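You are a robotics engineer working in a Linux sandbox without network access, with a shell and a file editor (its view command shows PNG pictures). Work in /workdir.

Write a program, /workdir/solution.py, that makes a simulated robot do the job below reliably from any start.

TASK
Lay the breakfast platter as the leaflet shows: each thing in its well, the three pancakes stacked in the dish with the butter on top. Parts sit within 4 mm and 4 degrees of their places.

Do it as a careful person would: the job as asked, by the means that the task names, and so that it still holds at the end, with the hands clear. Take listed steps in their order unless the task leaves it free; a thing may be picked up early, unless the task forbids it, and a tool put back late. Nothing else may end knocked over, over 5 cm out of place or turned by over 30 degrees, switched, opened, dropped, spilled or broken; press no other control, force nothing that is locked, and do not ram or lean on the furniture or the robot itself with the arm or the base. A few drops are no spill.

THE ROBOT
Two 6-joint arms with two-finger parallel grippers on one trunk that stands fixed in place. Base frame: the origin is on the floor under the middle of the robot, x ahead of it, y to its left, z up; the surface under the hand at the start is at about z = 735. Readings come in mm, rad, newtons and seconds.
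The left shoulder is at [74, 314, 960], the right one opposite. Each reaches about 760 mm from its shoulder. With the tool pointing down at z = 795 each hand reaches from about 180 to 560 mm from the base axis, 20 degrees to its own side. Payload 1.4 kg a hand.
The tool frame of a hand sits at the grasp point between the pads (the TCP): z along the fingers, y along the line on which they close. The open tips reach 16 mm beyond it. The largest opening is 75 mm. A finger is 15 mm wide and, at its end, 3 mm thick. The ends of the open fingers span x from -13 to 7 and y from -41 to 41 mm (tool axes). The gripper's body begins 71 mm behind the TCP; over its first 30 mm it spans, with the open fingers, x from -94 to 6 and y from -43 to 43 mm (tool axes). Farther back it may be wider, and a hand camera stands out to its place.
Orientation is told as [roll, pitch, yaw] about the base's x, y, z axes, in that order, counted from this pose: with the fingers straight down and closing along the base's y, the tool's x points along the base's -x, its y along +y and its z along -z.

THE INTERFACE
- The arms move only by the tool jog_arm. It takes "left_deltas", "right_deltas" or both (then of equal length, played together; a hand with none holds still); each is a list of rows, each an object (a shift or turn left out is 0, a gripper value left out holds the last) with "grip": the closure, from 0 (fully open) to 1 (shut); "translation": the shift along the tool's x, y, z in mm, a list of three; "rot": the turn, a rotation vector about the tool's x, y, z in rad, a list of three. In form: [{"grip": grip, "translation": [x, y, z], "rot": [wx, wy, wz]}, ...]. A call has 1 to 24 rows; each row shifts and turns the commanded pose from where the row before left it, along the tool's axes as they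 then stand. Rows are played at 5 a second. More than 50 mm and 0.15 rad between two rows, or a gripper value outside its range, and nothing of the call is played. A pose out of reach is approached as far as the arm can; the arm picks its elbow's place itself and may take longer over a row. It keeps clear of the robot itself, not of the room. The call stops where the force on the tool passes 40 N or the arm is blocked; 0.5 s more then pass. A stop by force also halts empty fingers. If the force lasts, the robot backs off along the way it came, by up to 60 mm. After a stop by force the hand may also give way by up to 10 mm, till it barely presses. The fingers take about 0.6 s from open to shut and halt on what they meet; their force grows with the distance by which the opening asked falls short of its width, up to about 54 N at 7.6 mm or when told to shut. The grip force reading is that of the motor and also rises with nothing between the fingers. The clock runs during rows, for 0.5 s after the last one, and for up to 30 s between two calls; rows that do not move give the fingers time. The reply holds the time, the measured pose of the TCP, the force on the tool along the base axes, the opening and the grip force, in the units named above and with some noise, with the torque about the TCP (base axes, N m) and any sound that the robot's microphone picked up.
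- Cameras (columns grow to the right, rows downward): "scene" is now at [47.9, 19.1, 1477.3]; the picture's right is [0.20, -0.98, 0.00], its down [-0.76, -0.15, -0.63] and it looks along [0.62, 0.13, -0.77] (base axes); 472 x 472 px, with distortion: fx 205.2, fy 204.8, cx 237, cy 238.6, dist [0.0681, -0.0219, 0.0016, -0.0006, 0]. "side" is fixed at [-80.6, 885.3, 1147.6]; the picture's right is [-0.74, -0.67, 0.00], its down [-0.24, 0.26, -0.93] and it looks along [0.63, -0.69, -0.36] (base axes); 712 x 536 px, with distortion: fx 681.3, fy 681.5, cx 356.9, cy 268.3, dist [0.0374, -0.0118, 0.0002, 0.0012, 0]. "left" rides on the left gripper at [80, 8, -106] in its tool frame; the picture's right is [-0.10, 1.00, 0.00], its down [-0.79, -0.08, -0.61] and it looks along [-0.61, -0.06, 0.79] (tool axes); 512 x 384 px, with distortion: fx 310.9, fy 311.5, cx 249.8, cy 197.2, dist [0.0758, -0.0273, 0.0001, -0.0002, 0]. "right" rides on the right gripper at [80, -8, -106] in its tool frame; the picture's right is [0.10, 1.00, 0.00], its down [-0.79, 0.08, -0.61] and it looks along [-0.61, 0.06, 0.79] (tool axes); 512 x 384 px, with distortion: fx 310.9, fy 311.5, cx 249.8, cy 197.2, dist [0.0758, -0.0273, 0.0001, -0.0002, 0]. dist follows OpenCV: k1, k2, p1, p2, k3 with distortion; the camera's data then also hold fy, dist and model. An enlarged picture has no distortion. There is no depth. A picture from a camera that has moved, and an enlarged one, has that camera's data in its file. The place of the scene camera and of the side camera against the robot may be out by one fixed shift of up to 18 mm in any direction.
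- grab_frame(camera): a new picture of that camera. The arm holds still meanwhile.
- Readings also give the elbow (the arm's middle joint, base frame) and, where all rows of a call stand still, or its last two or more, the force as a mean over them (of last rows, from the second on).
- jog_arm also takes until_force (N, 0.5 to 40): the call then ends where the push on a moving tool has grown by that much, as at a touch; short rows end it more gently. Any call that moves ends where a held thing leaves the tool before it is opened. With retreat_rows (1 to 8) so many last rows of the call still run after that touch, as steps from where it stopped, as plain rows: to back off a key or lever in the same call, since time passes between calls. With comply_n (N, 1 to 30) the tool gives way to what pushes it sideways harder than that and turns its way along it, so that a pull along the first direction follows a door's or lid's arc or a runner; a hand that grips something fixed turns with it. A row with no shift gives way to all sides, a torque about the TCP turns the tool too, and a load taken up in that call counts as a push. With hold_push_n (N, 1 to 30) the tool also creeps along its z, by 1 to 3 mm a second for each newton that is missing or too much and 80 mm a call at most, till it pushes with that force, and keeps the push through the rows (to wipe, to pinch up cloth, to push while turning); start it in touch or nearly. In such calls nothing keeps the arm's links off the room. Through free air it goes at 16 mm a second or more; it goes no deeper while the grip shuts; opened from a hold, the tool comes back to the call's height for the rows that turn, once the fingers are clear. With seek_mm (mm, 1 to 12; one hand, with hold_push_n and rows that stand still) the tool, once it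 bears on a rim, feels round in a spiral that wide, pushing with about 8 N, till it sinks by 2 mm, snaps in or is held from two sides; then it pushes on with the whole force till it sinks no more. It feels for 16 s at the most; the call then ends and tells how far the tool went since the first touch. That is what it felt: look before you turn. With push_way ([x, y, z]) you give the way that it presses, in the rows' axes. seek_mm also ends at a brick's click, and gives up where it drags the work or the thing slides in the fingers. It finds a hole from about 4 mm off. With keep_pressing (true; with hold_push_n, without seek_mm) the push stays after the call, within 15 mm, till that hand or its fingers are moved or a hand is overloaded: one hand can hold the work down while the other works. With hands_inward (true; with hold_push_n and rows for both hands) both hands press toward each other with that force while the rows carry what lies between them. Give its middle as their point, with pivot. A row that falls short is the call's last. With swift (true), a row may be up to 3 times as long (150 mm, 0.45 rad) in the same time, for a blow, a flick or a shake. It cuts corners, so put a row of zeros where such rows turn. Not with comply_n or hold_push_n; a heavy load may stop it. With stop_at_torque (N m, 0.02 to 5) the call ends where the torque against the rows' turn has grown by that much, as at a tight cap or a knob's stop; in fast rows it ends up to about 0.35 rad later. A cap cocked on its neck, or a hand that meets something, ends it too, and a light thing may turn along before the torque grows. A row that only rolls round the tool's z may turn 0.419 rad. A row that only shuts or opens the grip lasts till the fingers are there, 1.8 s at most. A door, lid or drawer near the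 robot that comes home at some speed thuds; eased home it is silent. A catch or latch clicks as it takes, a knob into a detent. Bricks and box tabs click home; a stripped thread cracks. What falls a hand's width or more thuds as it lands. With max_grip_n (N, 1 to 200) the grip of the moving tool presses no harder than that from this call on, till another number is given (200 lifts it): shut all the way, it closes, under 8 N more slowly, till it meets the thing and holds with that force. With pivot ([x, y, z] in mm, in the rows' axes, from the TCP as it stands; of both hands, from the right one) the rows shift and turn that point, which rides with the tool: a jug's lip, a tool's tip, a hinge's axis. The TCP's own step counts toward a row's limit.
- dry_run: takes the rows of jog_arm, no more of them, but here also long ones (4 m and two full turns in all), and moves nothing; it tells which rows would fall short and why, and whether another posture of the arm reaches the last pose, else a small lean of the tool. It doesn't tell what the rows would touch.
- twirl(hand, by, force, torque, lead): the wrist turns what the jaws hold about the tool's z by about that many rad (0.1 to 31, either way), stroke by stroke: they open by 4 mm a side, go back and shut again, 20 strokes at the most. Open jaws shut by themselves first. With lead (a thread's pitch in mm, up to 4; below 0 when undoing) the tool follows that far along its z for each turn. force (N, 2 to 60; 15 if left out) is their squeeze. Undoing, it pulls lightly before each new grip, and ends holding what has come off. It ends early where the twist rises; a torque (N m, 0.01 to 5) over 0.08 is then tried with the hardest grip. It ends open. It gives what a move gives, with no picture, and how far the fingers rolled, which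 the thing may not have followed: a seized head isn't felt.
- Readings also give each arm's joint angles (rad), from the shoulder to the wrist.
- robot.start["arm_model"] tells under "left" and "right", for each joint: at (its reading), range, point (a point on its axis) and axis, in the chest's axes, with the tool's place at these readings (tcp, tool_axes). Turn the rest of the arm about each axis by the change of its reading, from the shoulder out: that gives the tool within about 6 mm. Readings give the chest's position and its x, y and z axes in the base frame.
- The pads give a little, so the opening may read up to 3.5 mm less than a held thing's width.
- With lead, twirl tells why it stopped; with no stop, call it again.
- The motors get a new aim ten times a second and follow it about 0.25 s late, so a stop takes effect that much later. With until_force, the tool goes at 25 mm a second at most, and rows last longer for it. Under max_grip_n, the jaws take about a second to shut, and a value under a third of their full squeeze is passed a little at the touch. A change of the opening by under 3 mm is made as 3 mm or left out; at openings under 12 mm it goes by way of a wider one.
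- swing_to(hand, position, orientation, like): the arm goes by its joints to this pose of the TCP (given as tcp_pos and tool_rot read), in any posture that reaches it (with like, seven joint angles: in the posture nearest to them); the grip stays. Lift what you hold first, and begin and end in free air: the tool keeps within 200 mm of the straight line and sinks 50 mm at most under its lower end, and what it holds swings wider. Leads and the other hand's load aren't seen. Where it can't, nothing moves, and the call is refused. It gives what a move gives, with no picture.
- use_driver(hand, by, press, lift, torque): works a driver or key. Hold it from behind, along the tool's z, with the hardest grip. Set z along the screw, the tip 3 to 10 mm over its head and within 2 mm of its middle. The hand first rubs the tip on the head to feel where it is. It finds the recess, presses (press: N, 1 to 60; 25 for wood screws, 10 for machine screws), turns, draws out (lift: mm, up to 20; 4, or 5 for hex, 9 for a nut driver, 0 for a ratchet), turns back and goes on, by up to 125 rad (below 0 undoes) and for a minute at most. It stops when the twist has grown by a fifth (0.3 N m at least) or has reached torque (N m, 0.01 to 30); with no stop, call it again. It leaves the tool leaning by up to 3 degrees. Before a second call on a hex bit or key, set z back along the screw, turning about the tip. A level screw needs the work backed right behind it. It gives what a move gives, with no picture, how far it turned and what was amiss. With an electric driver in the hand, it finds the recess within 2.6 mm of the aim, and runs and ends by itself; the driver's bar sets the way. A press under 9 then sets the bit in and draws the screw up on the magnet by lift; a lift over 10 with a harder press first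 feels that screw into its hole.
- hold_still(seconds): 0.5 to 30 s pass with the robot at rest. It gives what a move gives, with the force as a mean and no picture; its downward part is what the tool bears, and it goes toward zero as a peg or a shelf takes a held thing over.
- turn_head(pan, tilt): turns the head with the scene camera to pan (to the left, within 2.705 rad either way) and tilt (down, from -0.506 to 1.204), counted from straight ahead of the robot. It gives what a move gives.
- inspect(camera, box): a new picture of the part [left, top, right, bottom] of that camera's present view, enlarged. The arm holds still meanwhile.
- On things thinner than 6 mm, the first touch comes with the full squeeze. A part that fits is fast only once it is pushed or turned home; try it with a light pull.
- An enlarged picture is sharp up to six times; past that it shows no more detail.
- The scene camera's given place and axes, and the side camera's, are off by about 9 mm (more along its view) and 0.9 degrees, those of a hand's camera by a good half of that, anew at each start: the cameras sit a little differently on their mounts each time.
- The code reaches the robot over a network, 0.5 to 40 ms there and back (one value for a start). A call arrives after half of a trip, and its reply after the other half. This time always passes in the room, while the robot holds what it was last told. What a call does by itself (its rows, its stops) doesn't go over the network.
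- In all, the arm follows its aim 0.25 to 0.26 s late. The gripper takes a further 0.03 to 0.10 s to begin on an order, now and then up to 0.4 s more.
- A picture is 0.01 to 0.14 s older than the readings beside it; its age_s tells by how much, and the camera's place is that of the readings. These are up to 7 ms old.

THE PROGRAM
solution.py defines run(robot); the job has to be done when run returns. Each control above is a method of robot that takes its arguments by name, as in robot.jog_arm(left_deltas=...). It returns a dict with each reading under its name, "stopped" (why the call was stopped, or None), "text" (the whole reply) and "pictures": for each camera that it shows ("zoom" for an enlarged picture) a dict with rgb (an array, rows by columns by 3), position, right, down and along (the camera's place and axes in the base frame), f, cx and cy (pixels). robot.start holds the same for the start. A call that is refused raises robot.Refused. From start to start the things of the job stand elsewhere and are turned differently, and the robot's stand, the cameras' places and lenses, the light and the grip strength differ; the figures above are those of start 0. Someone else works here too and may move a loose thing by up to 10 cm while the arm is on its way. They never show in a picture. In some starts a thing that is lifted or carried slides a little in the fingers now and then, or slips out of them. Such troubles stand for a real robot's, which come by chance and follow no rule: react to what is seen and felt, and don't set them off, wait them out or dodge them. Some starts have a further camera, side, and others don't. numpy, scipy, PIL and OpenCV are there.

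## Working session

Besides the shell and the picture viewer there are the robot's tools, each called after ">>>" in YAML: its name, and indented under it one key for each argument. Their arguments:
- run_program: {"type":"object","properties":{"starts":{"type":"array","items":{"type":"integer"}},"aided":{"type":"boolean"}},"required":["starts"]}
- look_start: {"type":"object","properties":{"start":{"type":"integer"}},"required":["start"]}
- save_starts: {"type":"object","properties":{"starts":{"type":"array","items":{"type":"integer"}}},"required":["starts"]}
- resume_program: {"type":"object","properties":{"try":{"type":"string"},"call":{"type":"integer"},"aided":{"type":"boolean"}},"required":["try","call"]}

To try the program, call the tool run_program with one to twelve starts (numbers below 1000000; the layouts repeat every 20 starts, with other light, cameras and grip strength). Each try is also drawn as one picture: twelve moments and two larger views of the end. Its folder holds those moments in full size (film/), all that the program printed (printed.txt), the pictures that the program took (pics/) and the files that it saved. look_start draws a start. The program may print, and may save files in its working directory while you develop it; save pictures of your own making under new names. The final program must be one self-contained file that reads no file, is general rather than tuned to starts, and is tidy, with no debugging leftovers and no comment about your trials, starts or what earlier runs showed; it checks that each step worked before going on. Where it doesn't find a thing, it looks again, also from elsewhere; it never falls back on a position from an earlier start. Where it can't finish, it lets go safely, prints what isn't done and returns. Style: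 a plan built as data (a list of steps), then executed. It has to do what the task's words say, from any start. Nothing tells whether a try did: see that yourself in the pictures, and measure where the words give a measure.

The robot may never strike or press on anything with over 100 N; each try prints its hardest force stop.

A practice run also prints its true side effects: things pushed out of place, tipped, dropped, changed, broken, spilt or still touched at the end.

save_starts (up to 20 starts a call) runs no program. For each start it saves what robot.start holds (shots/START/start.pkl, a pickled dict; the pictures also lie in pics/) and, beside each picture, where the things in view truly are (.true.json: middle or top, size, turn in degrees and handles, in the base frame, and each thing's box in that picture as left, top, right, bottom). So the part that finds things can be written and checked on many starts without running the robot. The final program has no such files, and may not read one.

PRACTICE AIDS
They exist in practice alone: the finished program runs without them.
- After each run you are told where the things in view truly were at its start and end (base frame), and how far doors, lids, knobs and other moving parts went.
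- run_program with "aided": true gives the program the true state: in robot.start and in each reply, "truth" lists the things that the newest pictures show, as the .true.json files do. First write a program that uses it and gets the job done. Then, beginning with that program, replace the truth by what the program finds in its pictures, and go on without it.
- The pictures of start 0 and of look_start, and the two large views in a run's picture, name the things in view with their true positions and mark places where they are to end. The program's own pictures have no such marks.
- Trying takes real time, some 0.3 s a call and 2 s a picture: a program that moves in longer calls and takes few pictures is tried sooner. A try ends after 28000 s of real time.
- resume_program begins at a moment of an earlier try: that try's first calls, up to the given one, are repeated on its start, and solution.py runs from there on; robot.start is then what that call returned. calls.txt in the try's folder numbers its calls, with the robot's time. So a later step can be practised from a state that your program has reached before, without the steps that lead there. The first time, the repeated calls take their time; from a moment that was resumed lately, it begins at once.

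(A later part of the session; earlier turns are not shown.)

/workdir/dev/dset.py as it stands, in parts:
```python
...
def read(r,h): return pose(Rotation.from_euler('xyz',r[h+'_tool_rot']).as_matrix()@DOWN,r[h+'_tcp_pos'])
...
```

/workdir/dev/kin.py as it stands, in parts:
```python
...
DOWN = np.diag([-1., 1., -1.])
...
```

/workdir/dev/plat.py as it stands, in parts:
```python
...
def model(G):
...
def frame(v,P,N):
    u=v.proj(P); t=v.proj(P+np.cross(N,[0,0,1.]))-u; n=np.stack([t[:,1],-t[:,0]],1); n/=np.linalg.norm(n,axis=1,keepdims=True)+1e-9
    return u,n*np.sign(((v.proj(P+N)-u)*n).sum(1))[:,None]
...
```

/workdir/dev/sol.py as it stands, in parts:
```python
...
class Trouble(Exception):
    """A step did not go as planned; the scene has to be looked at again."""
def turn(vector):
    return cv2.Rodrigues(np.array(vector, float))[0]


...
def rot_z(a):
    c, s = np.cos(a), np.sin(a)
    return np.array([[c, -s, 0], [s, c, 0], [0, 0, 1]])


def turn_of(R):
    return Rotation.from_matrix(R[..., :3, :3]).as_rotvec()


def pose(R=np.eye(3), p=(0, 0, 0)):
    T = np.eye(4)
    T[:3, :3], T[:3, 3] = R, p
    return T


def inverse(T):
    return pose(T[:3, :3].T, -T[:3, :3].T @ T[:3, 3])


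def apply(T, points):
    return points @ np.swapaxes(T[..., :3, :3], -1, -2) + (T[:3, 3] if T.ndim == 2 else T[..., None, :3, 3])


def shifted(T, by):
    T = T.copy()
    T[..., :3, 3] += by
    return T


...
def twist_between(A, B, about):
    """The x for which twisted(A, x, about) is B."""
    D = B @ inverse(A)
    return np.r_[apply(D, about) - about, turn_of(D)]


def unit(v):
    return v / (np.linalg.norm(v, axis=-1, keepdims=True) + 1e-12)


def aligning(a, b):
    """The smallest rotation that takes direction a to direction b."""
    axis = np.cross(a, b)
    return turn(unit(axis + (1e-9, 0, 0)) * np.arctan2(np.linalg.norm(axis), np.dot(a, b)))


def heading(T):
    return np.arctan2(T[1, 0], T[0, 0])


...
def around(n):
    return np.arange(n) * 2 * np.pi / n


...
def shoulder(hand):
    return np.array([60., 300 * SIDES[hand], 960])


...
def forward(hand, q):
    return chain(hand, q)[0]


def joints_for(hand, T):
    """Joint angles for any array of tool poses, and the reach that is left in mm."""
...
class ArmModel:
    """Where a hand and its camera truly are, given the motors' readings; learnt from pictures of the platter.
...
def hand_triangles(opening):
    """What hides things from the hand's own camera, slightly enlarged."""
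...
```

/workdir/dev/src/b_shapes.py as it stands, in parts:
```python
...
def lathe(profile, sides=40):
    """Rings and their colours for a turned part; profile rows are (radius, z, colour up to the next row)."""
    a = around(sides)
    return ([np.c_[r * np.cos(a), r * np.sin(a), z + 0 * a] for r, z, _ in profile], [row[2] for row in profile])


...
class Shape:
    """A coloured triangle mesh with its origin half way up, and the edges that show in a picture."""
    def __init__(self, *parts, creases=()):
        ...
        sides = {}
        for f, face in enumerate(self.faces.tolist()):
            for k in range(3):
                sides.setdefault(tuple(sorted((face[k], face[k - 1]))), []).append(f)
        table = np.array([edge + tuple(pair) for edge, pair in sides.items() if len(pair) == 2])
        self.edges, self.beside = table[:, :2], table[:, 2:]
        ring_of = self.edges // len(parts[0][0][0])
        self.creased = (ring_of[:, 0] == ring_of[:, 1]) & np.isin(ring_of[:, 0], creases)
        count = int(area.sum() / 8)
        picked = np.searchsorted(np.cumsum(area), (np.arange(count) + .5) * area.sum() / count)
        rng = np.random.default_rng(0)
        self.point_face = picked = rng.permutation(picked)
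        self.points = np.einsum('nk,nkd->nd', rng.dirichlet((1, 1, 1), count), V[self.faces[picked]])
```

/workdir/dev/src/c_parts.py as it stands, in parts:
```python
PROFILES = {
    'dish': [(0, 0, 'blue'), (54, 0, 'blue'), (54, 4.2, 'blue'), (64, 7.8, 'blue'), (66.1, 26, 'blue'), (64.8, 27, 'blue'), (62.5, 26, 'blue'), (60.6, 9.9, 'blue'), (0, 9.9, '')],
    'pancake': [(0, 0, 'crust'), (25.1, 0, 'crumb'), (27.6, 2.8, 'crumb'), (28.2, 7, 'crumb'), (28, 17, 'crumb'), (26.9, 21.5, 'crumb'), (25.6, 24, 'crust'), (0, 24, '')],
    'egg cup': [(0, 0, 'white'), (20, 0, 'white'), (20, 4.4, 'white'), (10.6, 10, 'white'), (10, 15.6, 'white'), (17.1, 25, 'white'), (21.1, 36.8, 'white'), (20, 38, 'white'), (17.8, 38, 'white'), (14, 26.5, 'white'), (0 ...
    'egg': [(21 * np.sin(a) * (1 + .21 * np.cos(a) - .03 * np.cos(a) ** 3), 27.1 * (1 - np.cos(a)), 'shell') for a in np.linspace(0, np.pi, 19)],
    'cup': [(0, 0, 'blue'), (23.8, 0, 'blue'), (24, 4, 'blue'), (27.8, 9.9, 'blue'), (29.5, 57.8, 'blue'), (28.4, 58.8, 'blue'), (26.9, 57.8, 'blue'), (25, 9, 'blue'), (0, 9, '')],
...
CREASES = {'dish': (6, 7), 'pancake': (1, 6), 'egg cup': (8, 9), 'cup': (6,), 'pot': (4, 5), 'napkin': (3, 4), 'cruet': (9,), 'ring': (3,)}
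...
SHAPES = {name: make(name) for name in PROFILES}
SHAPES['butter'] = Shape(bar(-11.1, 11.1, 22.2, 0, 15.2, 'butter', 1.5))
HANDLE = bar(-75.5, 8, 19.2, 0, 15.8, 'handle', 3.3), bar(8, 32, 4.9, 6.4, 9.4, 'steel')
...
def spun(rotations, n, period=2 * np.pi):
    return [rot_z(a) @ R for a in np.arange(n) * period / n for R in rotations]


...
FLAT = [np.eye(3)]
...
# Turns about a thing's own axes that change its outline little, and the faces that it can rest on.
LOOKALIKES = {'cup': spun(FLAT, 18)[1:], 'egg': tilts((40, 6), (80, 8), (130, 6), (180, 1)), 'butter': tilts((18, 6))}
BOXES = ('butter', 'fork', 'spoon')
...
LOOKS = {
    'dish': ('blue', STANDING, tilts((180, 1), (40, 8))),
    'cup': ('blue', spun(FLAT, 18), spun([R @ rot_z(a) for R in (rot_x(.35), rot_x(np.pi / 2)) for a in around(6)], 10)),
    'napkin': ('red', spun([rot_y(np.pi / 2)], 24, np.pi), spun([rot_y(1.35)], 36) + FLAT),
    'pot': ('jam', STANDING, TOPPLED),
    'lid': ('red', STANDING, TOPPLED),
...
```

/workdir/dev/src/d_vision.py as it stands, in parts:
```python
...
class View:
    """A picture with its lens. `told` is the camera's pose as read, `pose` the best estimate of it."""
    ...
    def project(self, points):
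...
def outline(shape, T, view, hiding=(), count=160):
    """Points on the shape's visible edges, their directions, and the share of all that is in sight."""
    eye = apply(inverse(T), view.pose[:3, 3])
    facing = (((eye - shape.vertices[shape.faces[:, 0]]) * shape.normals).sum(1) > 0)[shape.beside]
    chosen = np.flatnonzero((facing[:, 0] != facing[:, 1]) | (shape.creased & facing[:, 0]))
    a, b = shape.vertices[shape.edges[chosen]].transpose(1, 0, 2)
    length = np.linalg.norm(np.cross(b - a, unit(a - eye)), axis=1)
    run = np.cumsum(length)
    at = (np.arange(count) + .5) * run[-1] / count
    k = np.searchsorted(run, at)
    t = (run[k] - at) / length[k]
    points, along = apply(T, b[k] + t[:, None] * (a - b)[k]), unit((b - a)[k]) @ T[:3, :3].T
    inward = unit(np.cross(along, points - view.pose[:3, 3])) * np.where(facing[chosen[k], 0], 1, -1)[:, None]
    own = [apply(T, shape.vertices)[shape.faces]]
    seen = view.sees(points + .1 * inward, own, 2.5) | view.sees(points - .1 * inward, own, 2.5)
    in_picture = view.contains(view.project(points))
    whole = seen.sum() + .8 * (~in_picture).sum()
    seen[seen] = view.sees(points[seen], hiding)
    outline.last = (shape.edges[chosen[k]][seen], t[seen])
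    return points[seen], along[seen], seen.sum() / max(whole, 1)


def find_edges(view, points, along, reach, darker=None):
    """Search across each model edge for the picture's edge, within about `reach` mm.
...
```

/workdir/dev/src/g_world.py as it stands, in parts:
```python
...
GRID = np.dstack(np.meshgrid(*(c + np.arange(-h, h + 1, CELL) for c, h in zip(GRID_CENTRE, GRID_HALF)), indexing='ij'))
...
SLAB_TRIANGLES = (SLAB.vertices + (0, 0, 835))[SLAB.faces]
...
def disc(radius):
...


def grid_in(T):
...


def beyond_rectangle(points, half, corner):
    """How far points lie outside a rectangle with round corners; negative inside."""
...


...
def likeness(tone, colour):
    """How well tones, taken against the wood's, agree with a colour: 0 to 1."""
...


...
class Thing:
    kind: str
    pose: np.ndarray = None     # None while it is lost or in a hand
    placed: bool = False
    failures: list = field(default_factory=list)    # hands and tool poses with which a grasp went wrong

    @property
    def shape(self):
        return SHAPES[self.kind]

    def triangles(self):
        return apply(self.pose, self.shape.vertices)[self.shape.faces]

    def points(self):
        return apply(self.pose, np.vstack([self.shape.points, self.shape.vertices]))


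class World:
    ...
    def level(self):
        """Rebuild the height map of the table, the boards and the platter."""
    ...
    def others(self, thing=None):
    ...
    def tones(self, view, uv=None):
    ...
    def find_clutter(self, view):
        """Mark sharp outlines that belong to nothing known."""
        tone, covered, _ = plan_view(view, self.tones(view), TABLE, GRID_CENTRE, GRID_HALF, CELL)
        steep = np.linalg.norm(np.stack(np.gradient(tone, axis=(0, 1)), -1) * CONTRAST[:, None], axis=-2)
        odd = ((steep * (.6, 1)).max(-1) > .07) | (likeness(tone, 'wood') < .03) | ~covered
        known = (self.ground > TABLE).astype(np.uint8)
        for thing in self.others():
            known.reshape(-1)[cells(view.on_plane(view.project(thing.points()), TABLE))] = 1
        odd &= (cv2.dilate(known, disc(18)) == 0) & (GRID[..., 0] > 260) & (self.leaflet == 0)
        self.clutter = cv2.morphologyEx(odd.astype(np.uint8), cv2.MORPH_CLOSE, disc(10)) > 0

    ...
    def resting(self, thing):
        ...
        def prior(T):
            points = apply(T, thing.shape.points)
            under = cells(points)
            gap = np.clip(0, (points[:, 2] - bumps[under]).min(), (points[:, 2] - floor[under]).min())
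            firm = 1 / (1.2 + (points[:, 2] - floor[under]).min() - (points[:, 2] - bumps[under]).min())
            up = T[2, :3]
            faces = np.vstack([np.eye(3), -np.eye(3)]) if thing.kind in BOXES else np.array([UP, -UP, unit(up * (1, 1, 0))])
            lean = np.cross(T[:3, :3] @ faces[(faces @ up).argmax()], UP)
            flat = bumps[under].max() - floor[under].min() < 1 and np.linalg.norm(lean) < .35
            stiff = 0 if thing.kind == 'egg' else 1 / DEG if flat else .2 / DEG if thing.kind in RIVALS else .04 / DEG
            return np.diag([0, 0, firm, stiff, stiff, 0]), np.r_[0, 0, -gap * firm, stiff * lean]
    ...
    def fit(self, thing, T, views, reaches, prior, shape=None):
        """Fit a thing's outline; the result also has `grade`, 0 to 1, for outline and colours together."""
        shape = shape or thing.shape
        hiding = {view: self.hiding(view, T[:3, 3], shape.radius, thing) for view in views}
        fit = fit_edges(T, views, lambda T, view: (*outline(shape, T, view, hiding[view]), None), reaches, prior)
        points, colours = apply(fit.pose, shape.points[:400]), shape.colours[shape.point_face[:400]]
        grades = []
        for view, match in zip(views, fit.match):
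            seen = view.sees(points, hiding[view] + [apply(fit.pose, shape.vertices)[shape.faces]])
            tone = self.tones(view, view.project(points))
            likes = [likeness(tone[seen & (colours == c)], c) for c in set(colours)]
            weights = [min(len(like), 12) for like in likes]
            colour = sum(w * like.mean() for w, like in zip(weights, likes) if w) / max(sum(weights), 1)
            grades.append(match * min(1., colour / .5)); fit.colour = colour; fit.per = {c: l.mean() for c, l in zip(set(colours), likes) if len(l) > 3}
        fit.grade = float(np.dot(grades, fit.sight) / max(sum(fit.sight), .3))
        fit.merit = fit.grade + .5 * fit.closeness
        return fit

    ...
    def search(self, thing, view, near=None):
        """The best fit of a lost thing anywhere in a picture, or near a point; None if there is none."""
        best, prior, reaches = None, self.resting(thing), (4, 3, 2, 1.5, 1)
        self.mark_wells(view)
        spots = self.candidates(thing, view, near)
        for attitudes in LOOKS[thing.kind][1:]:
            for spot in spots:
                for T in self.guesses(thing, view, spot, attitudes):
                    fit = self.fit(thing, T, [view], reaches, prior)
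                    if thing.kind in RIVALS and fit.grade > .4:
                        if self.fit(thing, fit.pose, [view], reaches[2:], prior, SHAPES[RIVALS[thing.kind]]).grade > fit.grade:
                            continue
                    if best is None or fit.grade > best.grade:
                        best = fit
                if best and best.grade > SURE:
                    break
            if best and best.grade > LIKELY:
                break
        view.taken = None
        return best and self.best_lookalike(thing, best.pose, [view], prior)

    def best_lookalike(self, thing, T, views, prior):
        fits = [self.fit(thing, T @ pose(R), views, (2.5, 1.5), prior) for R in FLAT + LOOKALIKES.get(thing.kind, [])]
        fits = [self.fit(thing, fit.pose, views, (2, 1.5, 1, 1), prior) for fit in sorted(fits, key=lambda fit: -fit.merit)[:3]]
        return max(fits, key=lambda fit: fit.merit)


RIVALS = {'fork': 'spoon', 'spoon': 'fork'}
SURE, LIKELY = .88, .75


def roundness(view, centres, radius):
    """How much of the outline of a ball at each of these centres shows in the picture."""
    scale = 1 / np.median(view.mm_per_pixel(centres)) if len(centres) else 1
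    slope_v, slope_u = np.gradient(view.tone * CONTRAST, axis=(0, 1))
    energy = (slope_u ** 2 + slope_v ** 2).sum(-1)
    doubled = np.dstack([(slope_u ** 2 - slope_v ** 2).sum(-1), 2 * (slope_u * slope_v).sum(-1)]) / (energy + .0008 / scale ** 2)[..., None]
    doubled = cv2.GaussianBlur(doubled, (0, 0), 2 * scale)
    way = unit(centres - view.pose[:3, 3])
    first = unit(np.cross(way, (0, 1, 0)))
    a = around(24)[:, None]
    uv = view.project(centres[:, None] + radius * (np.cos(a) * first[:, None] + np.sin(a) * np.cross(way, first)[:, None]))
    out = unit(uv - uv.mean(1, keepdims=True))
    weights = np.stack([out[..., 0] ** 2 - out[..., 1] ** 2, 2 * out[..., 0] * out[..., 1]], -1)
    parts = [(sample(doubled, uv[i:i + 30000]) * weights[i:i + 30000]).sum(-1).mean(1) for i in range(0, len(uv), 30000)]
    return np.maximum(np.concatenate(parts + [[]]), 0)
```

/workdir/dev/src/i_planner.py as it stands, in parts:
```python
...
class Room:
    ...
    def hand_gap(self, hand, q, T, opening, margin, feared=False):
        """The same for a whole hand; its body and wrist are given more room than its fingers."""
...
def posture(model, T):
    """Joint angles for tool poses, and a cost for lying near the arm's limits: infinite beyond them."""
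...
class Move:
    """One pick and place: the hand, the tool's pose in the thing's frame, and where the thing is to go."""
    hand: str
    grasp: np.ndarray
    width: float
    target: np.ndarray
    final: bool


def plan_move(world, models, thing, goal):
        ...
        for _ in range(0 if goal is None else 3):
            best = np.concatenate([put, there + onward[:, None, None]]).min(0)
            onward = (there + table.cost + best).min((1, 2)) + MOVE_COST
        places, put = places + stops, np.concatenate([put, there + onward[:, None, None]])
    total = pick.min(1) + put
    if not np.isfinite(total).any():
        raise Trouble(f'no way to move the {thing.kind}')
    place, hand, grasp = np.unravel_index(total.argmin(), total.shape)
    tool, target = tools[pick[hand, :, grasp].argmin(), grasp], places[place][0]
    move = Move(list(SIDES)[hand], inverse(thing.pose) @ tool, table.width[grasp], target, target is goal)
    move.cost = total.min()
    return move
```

View /workdir/pics/a.png

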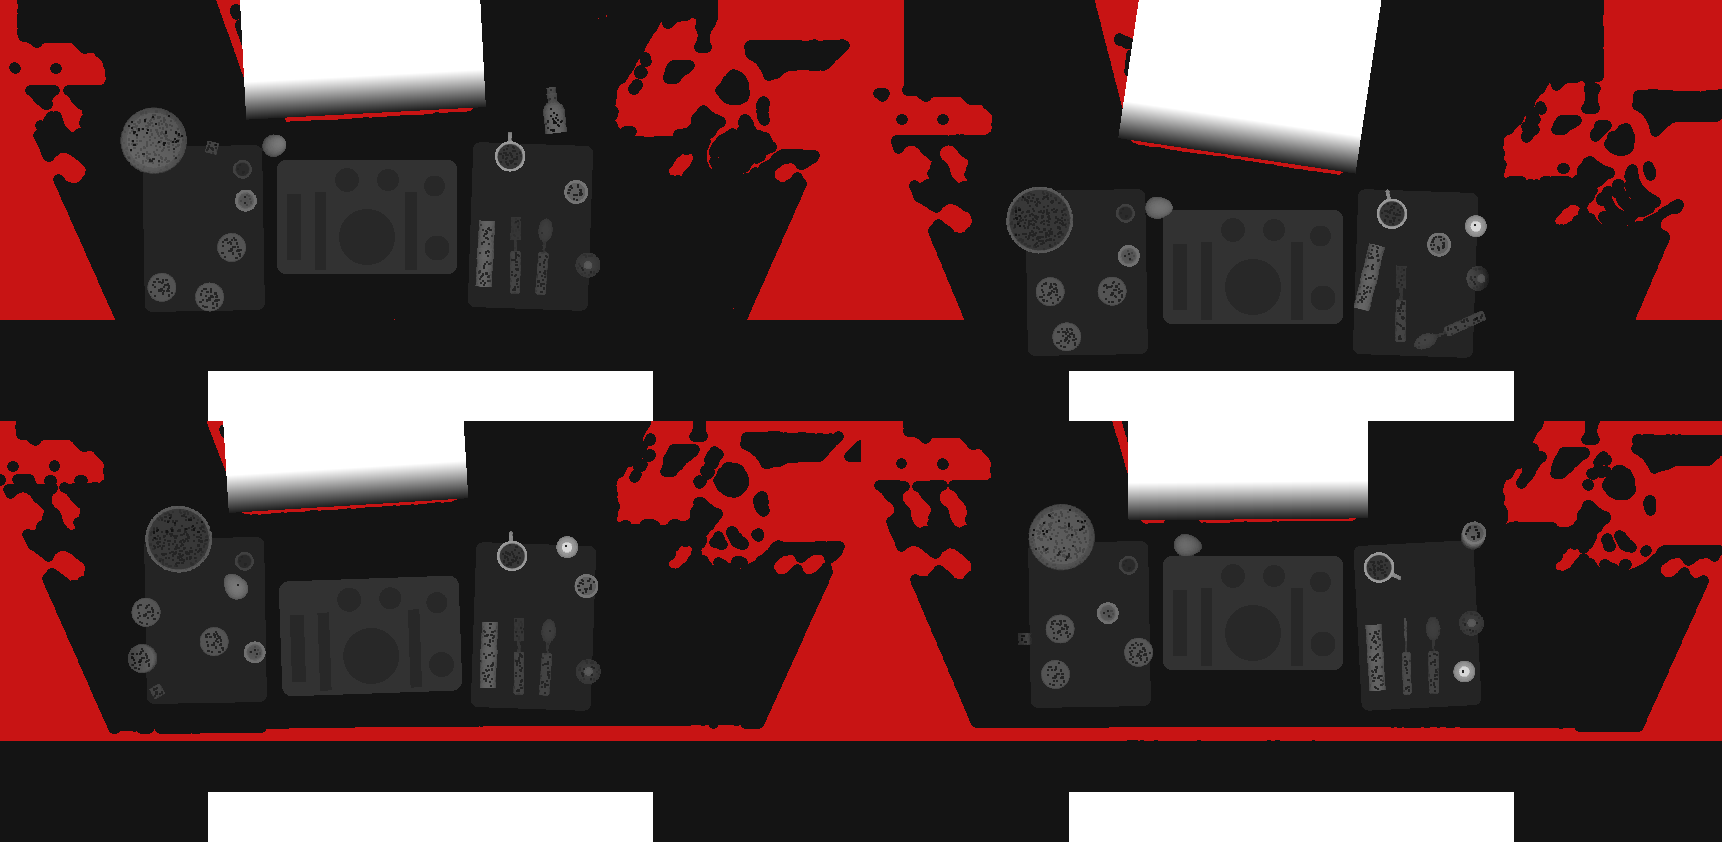

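```bash
cd /workdir/dev; df -h /workdir | tail -1; du -sh ../runs; python - <<'E'
s=open('src/b_shapes.py').read()
s=s.replace("count = int(area.sum() / 8)","count = int(area.sum())")
open('src/b_shapes.py','w').write(s)
s=open('src/g_world.py').read()
s=s.replace("points = apply(T, thing.shape.points)\n            under","points = apply(T, thing.shape.points[:1500])\n            under")
s=s.replace("(GRID[..., 0] > 260) & (self.leaflet == 0)","(GRID[..., 0] > 260) & (np.abs(grid_in(self.platter)[..., 1]) > 340)")
s=s.replace("        self.clutter = cv2.morphologyEx(odd.astype(np.uint8), cv2.MORPH_CLOSE, disc(10)) > 0","        odd &= cv2.erode(self.on_table.reshape(odd.shape).astype(np.uint8), disc(20)) > 0\n        self.clutter = cv2.morphologyEx(odd.astype(np.uint8), cv2.MORPH_CLOSE, disc(16)) > 0")
s=s.replace("    failures: list","    views: list = field(default_factory=list)       # pictures of it where it now lies\n    last_seen: np.ndarray = None\n    failures: list")
s=s.replace("; fit.colour = colour; fit.per = {c: l.mean() for c, l in zip(set(colours), likes) if len(l) > 3}","")
s=s.replace('''                    if best is None or fit.grade > best.grade:
                        best = fit
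''','''                    fit.merit -= handicap
                    if best is None or fit.merit > best.merit:
                        best = fit
''').replace("for attitudes in LOOKS[thing.kind][1:]:","for attitudes, handicap in zip(LOOKS[thing.kind][1:], (0, .2)):")
a=s.index("        view.taken = None\n        return best and"); b=s.index("RIVALS = {")
s=s[:a]+'''        return best

    def refine(self, thing, T, views, prior):
        """The best fit to several pictures among the poses that look much like T."""
        if thing.kind == 'cup':
            T = self.fit(thing, T, views, (3, 2, 1.5), prior, SHAPES['bare cup']).pose
            T = max((T @ pose(rot_z(a)) for a in around(60)), key=lambda T: self.handle_evidence(thing, T, views))
        starts = [T @ pose(R) for R in FLAT + LOOKALIKES.get(thing.kind, [])]
        fits = sorted((self.fit(thing, T, views, (5, 3, 2), prior) for T in starts), key=lambda fit: -fit.merit)
        return max((self.fit(thing, fit.pose, views, (2, 1.5, 1, 1), prior) for fit in fits[:3]), key=lambda fit: fit.merit)

    def handle_evidence(self, cup, T, views):
        """Each bit of the handle's outline counts for this pose if the pictures show it, and against if not."""
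        total = 0.
        for view in views:
            hiding = self.hiding(view, T[:3, 3], cup.shape.radius, cup)
            points, along, _ = outline(cup.shape, T, view, hiding, 260)
            handle = np.linalg.norm(apply(inverse(T), points)[:, :2], axis=1) > 31
            if handle.sum() > 1:
                _, offset, clear = find_edges(view, points[handle], along[handle], 1.5)
                blue = likeness(self.tones(view, view.project(points[handle])), 'blue')
                total += (clear * np.exp(-offset ** 2 / 3) * (.7 + .3 * (blue > .02)) - .35).sum()
        return total

    def move_platter(self, T):
        """Take over a new level pose of the platter; what stands on it goes along."""
        T = pose(rot_z(heading(T)), (*T[:2, 3], PLATTER_TOP))
        for thing in self.others():
            if self.on_platter(thing.pose):
                thing.pose, thing.views = T @ inverse(self.platter) @ thing.pose, []
        self.platter = T
        self.level()

    def on_platter(self, T, margin=0.):
        return beyond_rectangle(apply(inverse(self.platter), T[:3, 3])[:2], PLATTER_HALF, 20) < margin


'''+s[b:]
open('src/g_world.py','w').write(s)
s=open('src/c_parts.py').read()
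s=s.replace("LOOKALIKES = {'cup': spun(FLAT, 18)[1:], 'egg'","LOOKALIKES = {'egg'")
s=s.replace("SHAPES['butter'] =","SHAPES['bare cup'] = Shape(lathe(PROFILES['cup']), creases=CREASES['cup'])\nSHAPES['butter'] =")
open('src/c_parts.py','w').write(s)
s=open('src/d_vision.py').read()
s=s.replace("    outline.last = (shape.edges[chosen[k]][seen], t[seen])\n","")
open('src/d_vision.py','w').write(s)
s=open('src/i_planner.py').read()
s=s.replace("""    grasp: np.ndarray
    width: float
""","""    grasp: np.ndarray
    held: np.ndarray            # the thing's pose in the tool's frame once the fingers have shut
    width: float
""").replace("""    tool, target = tools[pick[hand, :, grasp].argmin(), grasp], places[place][0]
    move = Move(list(SIDES)[hand], inverse(thing.pose) @ tool, table.width[grasp], target, target is goal)
""","""    variant, target = pick[hand, :, grasp].argmin(), places[place][0]
    move = Move(list(SIDES)[hand], inverse(thing.pose) @ tools[variant, grasp], inverse(table.poses[variant % len(table.poses), grasp]),
                table.width[grasp], target, target is goal)
""")
s+='''

def viewpoints(model, room, target, distance, leans):
    """Tool poses in free air from which the hand's camera sees a point ahead of the fingers; their joint angles; costs."""
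    mount = model.mount()
    sight = mount[:3, :3] @ unit(np.array([0, -.27, 1]))
    upright = pose(aligning(DOWN @ sight, -UP) @ DOWN)
    upright[:3, 3] = distance * UP - upright[:3, :3] @ mount[:3, 3]
    T = np.array([pose(lean @ rot_z(roll), target) for lean in leans for roll in around(18)]) @ upright
    q, cost = posture(model, T)
    ok = np.isfinite(cost) & (T[:, 2, 2] < -.3)
    ok[ok] = room.hand_gap(model.hand, q[ok], T[ok], FULL_OPENING, 16, True) > 20
    return T[ok], q[ok], cost[ok]


def within_reach(model, T):
    """Tool poses drawn toward the shoulder as far as is needed to reach them."""
    for _ in range(3):
        lack = np.maximum(5 - joints_for(model.hand, inverse(model.base()) @ T)[1], 0)
        wrist = T[..., :3, 3] - T[..., :3, :3] @ WRIST_TO_TCP
        T = shifted(T, unit((shoulder(model.hand) - wrist) * (1, 1, 0)) * lack[..., None])
    return T


def crossing(model, start, end, level):
    """Tool poses from one pose to another; with `level`, such that a load turns about the vertical where it can."""
    hand, base, t = model.hand, model.base(), np.linspace(0, 1, 25)[:, None]
    q0, q1 = (joints_for(hand, inverse(base) @ T)[0] for T in (start, end))
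    path = np.array([base @ forward(hand, q) for q in q0 + t * (q1 - q0)])
    change = end[:3, :3] @ start[:3, :3].T
    yaw = 2 * np.arctan2(change[1, 0] - change[0, 1], 1 + np.trace(change))
    for spin in sorted(yaw + np.array([-2, 0, 2]) * np.pi, key=abs) if level else ():
        rest, even = turn_of(rot_z(-spin) @ change), path.copy()
        even[:, :3, :3] = [rot_z(spin * s) @ turn(rest * s) @ start[:3, :3] for s in t.ravel()]
        q, cost = posture(model, within_reach(model, even))
        if np.isfinite(cost[2:-2]).all() and np.abs(np.diff(q, axis=0)).max() < .5:
            return even
    return path


def way_over(model, room, start, end, opening, load=None, margin=16):
    """Three legs of tool poses: up, across just above everything on the way, and down."""
    across = crossing(model, start, end, load is not None)
    for _ in range(2):
        q = joints_for(model.hand, inverse(model.base()) @ across)[0]
        gap = room.hand_gap(model.hand, q, across, opening, margin, True)
        if load is not None:
            gap = np.minimum(gap, room.gap(apply(across, load), margin, True))
        needed = across[:, 2, 3] + np.maximum(margin - gap, 0)
        across[:, 2, 3] = needed.max()
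        across = within_reach(model, across)
    return [within_reach(model, np.array([shifted(T, (across[0, 2, 3] - T[2, 3]) * s * UP) for s in np.linspace(a, b, 6)]))
            if T is not None else across for T, a, b in ((start, 0, 1), (None, 0, 0), (end, 1, 0))]
'''
open('src/i_planner.py','w').write(s)
E
cat > src/j_arm.py <<'E'


# ---------------------------------------------------------------- moving an arm

FRICTION = np.array([.006, .024, .015, .014, .012, .012])   # how far a moving joint trails its aim
RUN_UP = np.array([.008, .03, .025, .02, .015, .015])       # the least travel after which it trails by just that


def reading(reply, hand):
    return pose(Rotation.from_euler('xyz', reply[hand + '_tool_rot']).as_matrix() @ DOWN, reply[hand + '_tcp_pos'])


class Arm:
    """One arm. All poses that it takes and gives are true poses in the world's frame."""

    def __init__(self, robot, hand):
        self.robot, self.hand = robot, hand
        self.command = reading(robot.start, hand)
        self.model = ArmModel(hand, inverse(self.command) @ View(robot.start['pictures'][hand], hand).told)
        self.offset = np.eye(4)         # a correction of the model that holds near the present pose
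        self.in_step = True             # whether `command` is known to be the robot's own
        self.parked = False
        self.load = self.held = None    # the thing in the hand, and its pose in the tool's frame
        self.note(robot.start)

    def note(self, reply):
        self.reply, self.opening = reply, reply[self.hand + '_opening']
        self.q = joints_for(self.hand, reading(reply, self.hand))[0]

    @property
    def aim(self):
        return joints_for(self.hand, self.command)[0]

    @property
    def tool(self):
        return self.offset @ self.model.tool(self.q, self.aim - self.q)

    def readings_for(self, path, drive=0.):
        return np.array([self.model.readings_for(inverse(self.offset) @ T, drive) for T in path])

    def jog(self, rows, **options):
        self.parked = False
        self.note(self.robot.jog_arm(**{self.hand + '_deltas': rows}, **options))

    def play(self, aims, grip=None):
        """Give the motors one aim after another, a row for each unless the step is too long for one."""
        rows, last = [], self.aim
        for aim in aims:
            step = twist_between(self.command, forward(self.hand, aim), self.command[:3, 3])
            parts = int(max(np.linalg.norm(step[:3]) / 40, np.linalg.norm(step[3:]) / .12, np.abs(aim - last).max() / .2)) + 1
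            for q in np.linspace(last, aim, parts + 1)[1:]:
                step, self.command = inverse(self.command) @ forward(self.hand, q), forward(self.hand, q)
                rows.append({'translation': step[:3, 3].tolist(), 'rot': turn_of(step).tolist()})
            last = aim
        if grip is not None:
            rows[0]['grip'] = grip
        for part in np.array_split(rows, -(-len(rows) // 24)):
            self.jog(list(part))
            if self.reply['stopped'] or 'out of reach' in self.reply['text']:
                self.in_step, self.command = False, reading(self.reply, self.hand)
                raise Trouble(f'the {self.hand} arm stopped: {self.reply["stopped"] or "out of reach"}')

    def get_in_step(self):
        """After a stop the robot's commanded pose is unknown; set it anew. The hand has to be in free air."""
        T = reading(self.reply, self.hand)
        self.note(self.robot.swing_to(hand=self.hand, position=T[:3, 3].tolist(), like=self.reply[self.hand + '_joint angles'],
                                      orientation=Rotation.from_matrix(T[:3, :3] @ DOWN).as_euler('xyz').tolist()))
        self.command, self.in_step = T, True

    def follow(self, legs, pace=30., grip=None):
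        """Go along legs of tool poses, at about `pace` mm a row, aiming ahead by what friction takes."""
        aims, lead = [], np.clip(self.aim - self.q, -FRICTION, FRICTION)
        for leg in legs:
            q = self.readings_for(leg)
            length = np.maximum(np.linalg.norm(np.diff(leg[:, :3, 3], axis=0), axis=1), 270 * np.abs(np.diff(q, axis=0)).max(1))
            run = np.r_[0, np.cumsum(length)]
            if run[-1] < 1:
                continue
            at = np.linspace(0, run[-1], int(run[-1] / pace) + 2)
            q = np.stack([np.interp(at, run, column) for column in q.T], 1)
            for a, b in zip(q, q[1:]):
                lead = np.where(np.abs(b - a) > .0015, np.sign(b - a) * FRICTION, lead)
                aims += [a + lead] * (a is q[0]) + [b + lead]
            aims.append(aims[-1])
        self.play(aims + [(aims or [self.aim])[-1]], grip)

    def travel(self, T, room, opening=None, margin=16):
        """Go to a pose by way of free air, opening the fingers to a given width on the way."""
        self.offset = np.eye(4)
        load = None if self.load is None else apply(self.held, self.load.shape.points[:200])
        legs = way_over(self.model, room, self.tool, within_reach(self.model, T), max(self.opening, opening or 0), load, margin)
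        self.follow(legs, 36 if load is None else 28, None if opening is None else closure(opening))

    def rise(self, by):
        tool = self.tool
        self.follow([within_reach(self.model, np.array([shifted(tool, z * UP) for z in np.linspace(0, by, 6)]))], 9)

    def approach(self, T, height, tolerance=np.inf, grip=None):
        """Come straight down on a pose from `height` above it, with every joint moving as it arrives."""
        t = np.linspace(1, 0, int(height / 8) + 4)
        path = within_reach(self.model, np.array([shifted(T, height * s * UP) for s in t]))
        first, last = self.readings_for(path[[0, -1]])
        way = np.sign(np.where(np.abs(last - first) > .002, last - first, last - self.q) + 1e-9)
        q = self.readings_for(path, way * FRICTION)
        q -= np.maximum(RUN_UP - (q[-1] - q[0]) * way, 0) * way * np.clip(1.5 * t - .4, 0, 1)[:, None]
        self.lead = way * FRICTION
        for _ in range(3):
            start = q[0] + np.sign(q[0] - self.q) * FRICTION
            self.play([start, start, *(q + self.lead), q[-1] + self.lead], grip)
            miss = twist_between(self.tool, T, T[:3, 3])[:3]
            if np.linalg.norm(miss * (1, 1, .5)) < tolerance:
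                break
            self.lead = self.lead + .8 * (q[-1] - self.q)
        return miss

    def shut(self, force):
        """Close the fingers until they stand still."""
        self.jog([{'grip': 1.}, {}], max_grip_n=force)
        for _ in range(4):
            before = self.opening
            self.jog([{}])
            if before - self.opening < .6:
                break

    def open(self, width):
        self.load = self.held = None
        self.jog([{'grip': closure(width)}, {}])

    def look(self):
        view = View(self.robot.grab_frame(camera=self.hand)['pictures'][self.hand], self.hand)
        view.pose = self.tool @ self.model.mount()
        view.blockers = [apply(self.tool, hand_triangles(self.opening)), SLAB_TRIANGLES]
        view.slack = .3
        if self.load is not None:
            self.load.pose = self.tool @ self.held
        return view


def closure(opening):
    return float(np.clip(1 - opening / FULL_OPENING, 0, 1))
E
```

```text
/dev/vda        252G  4.2G   77G   6% /
1.4G	../runs
```

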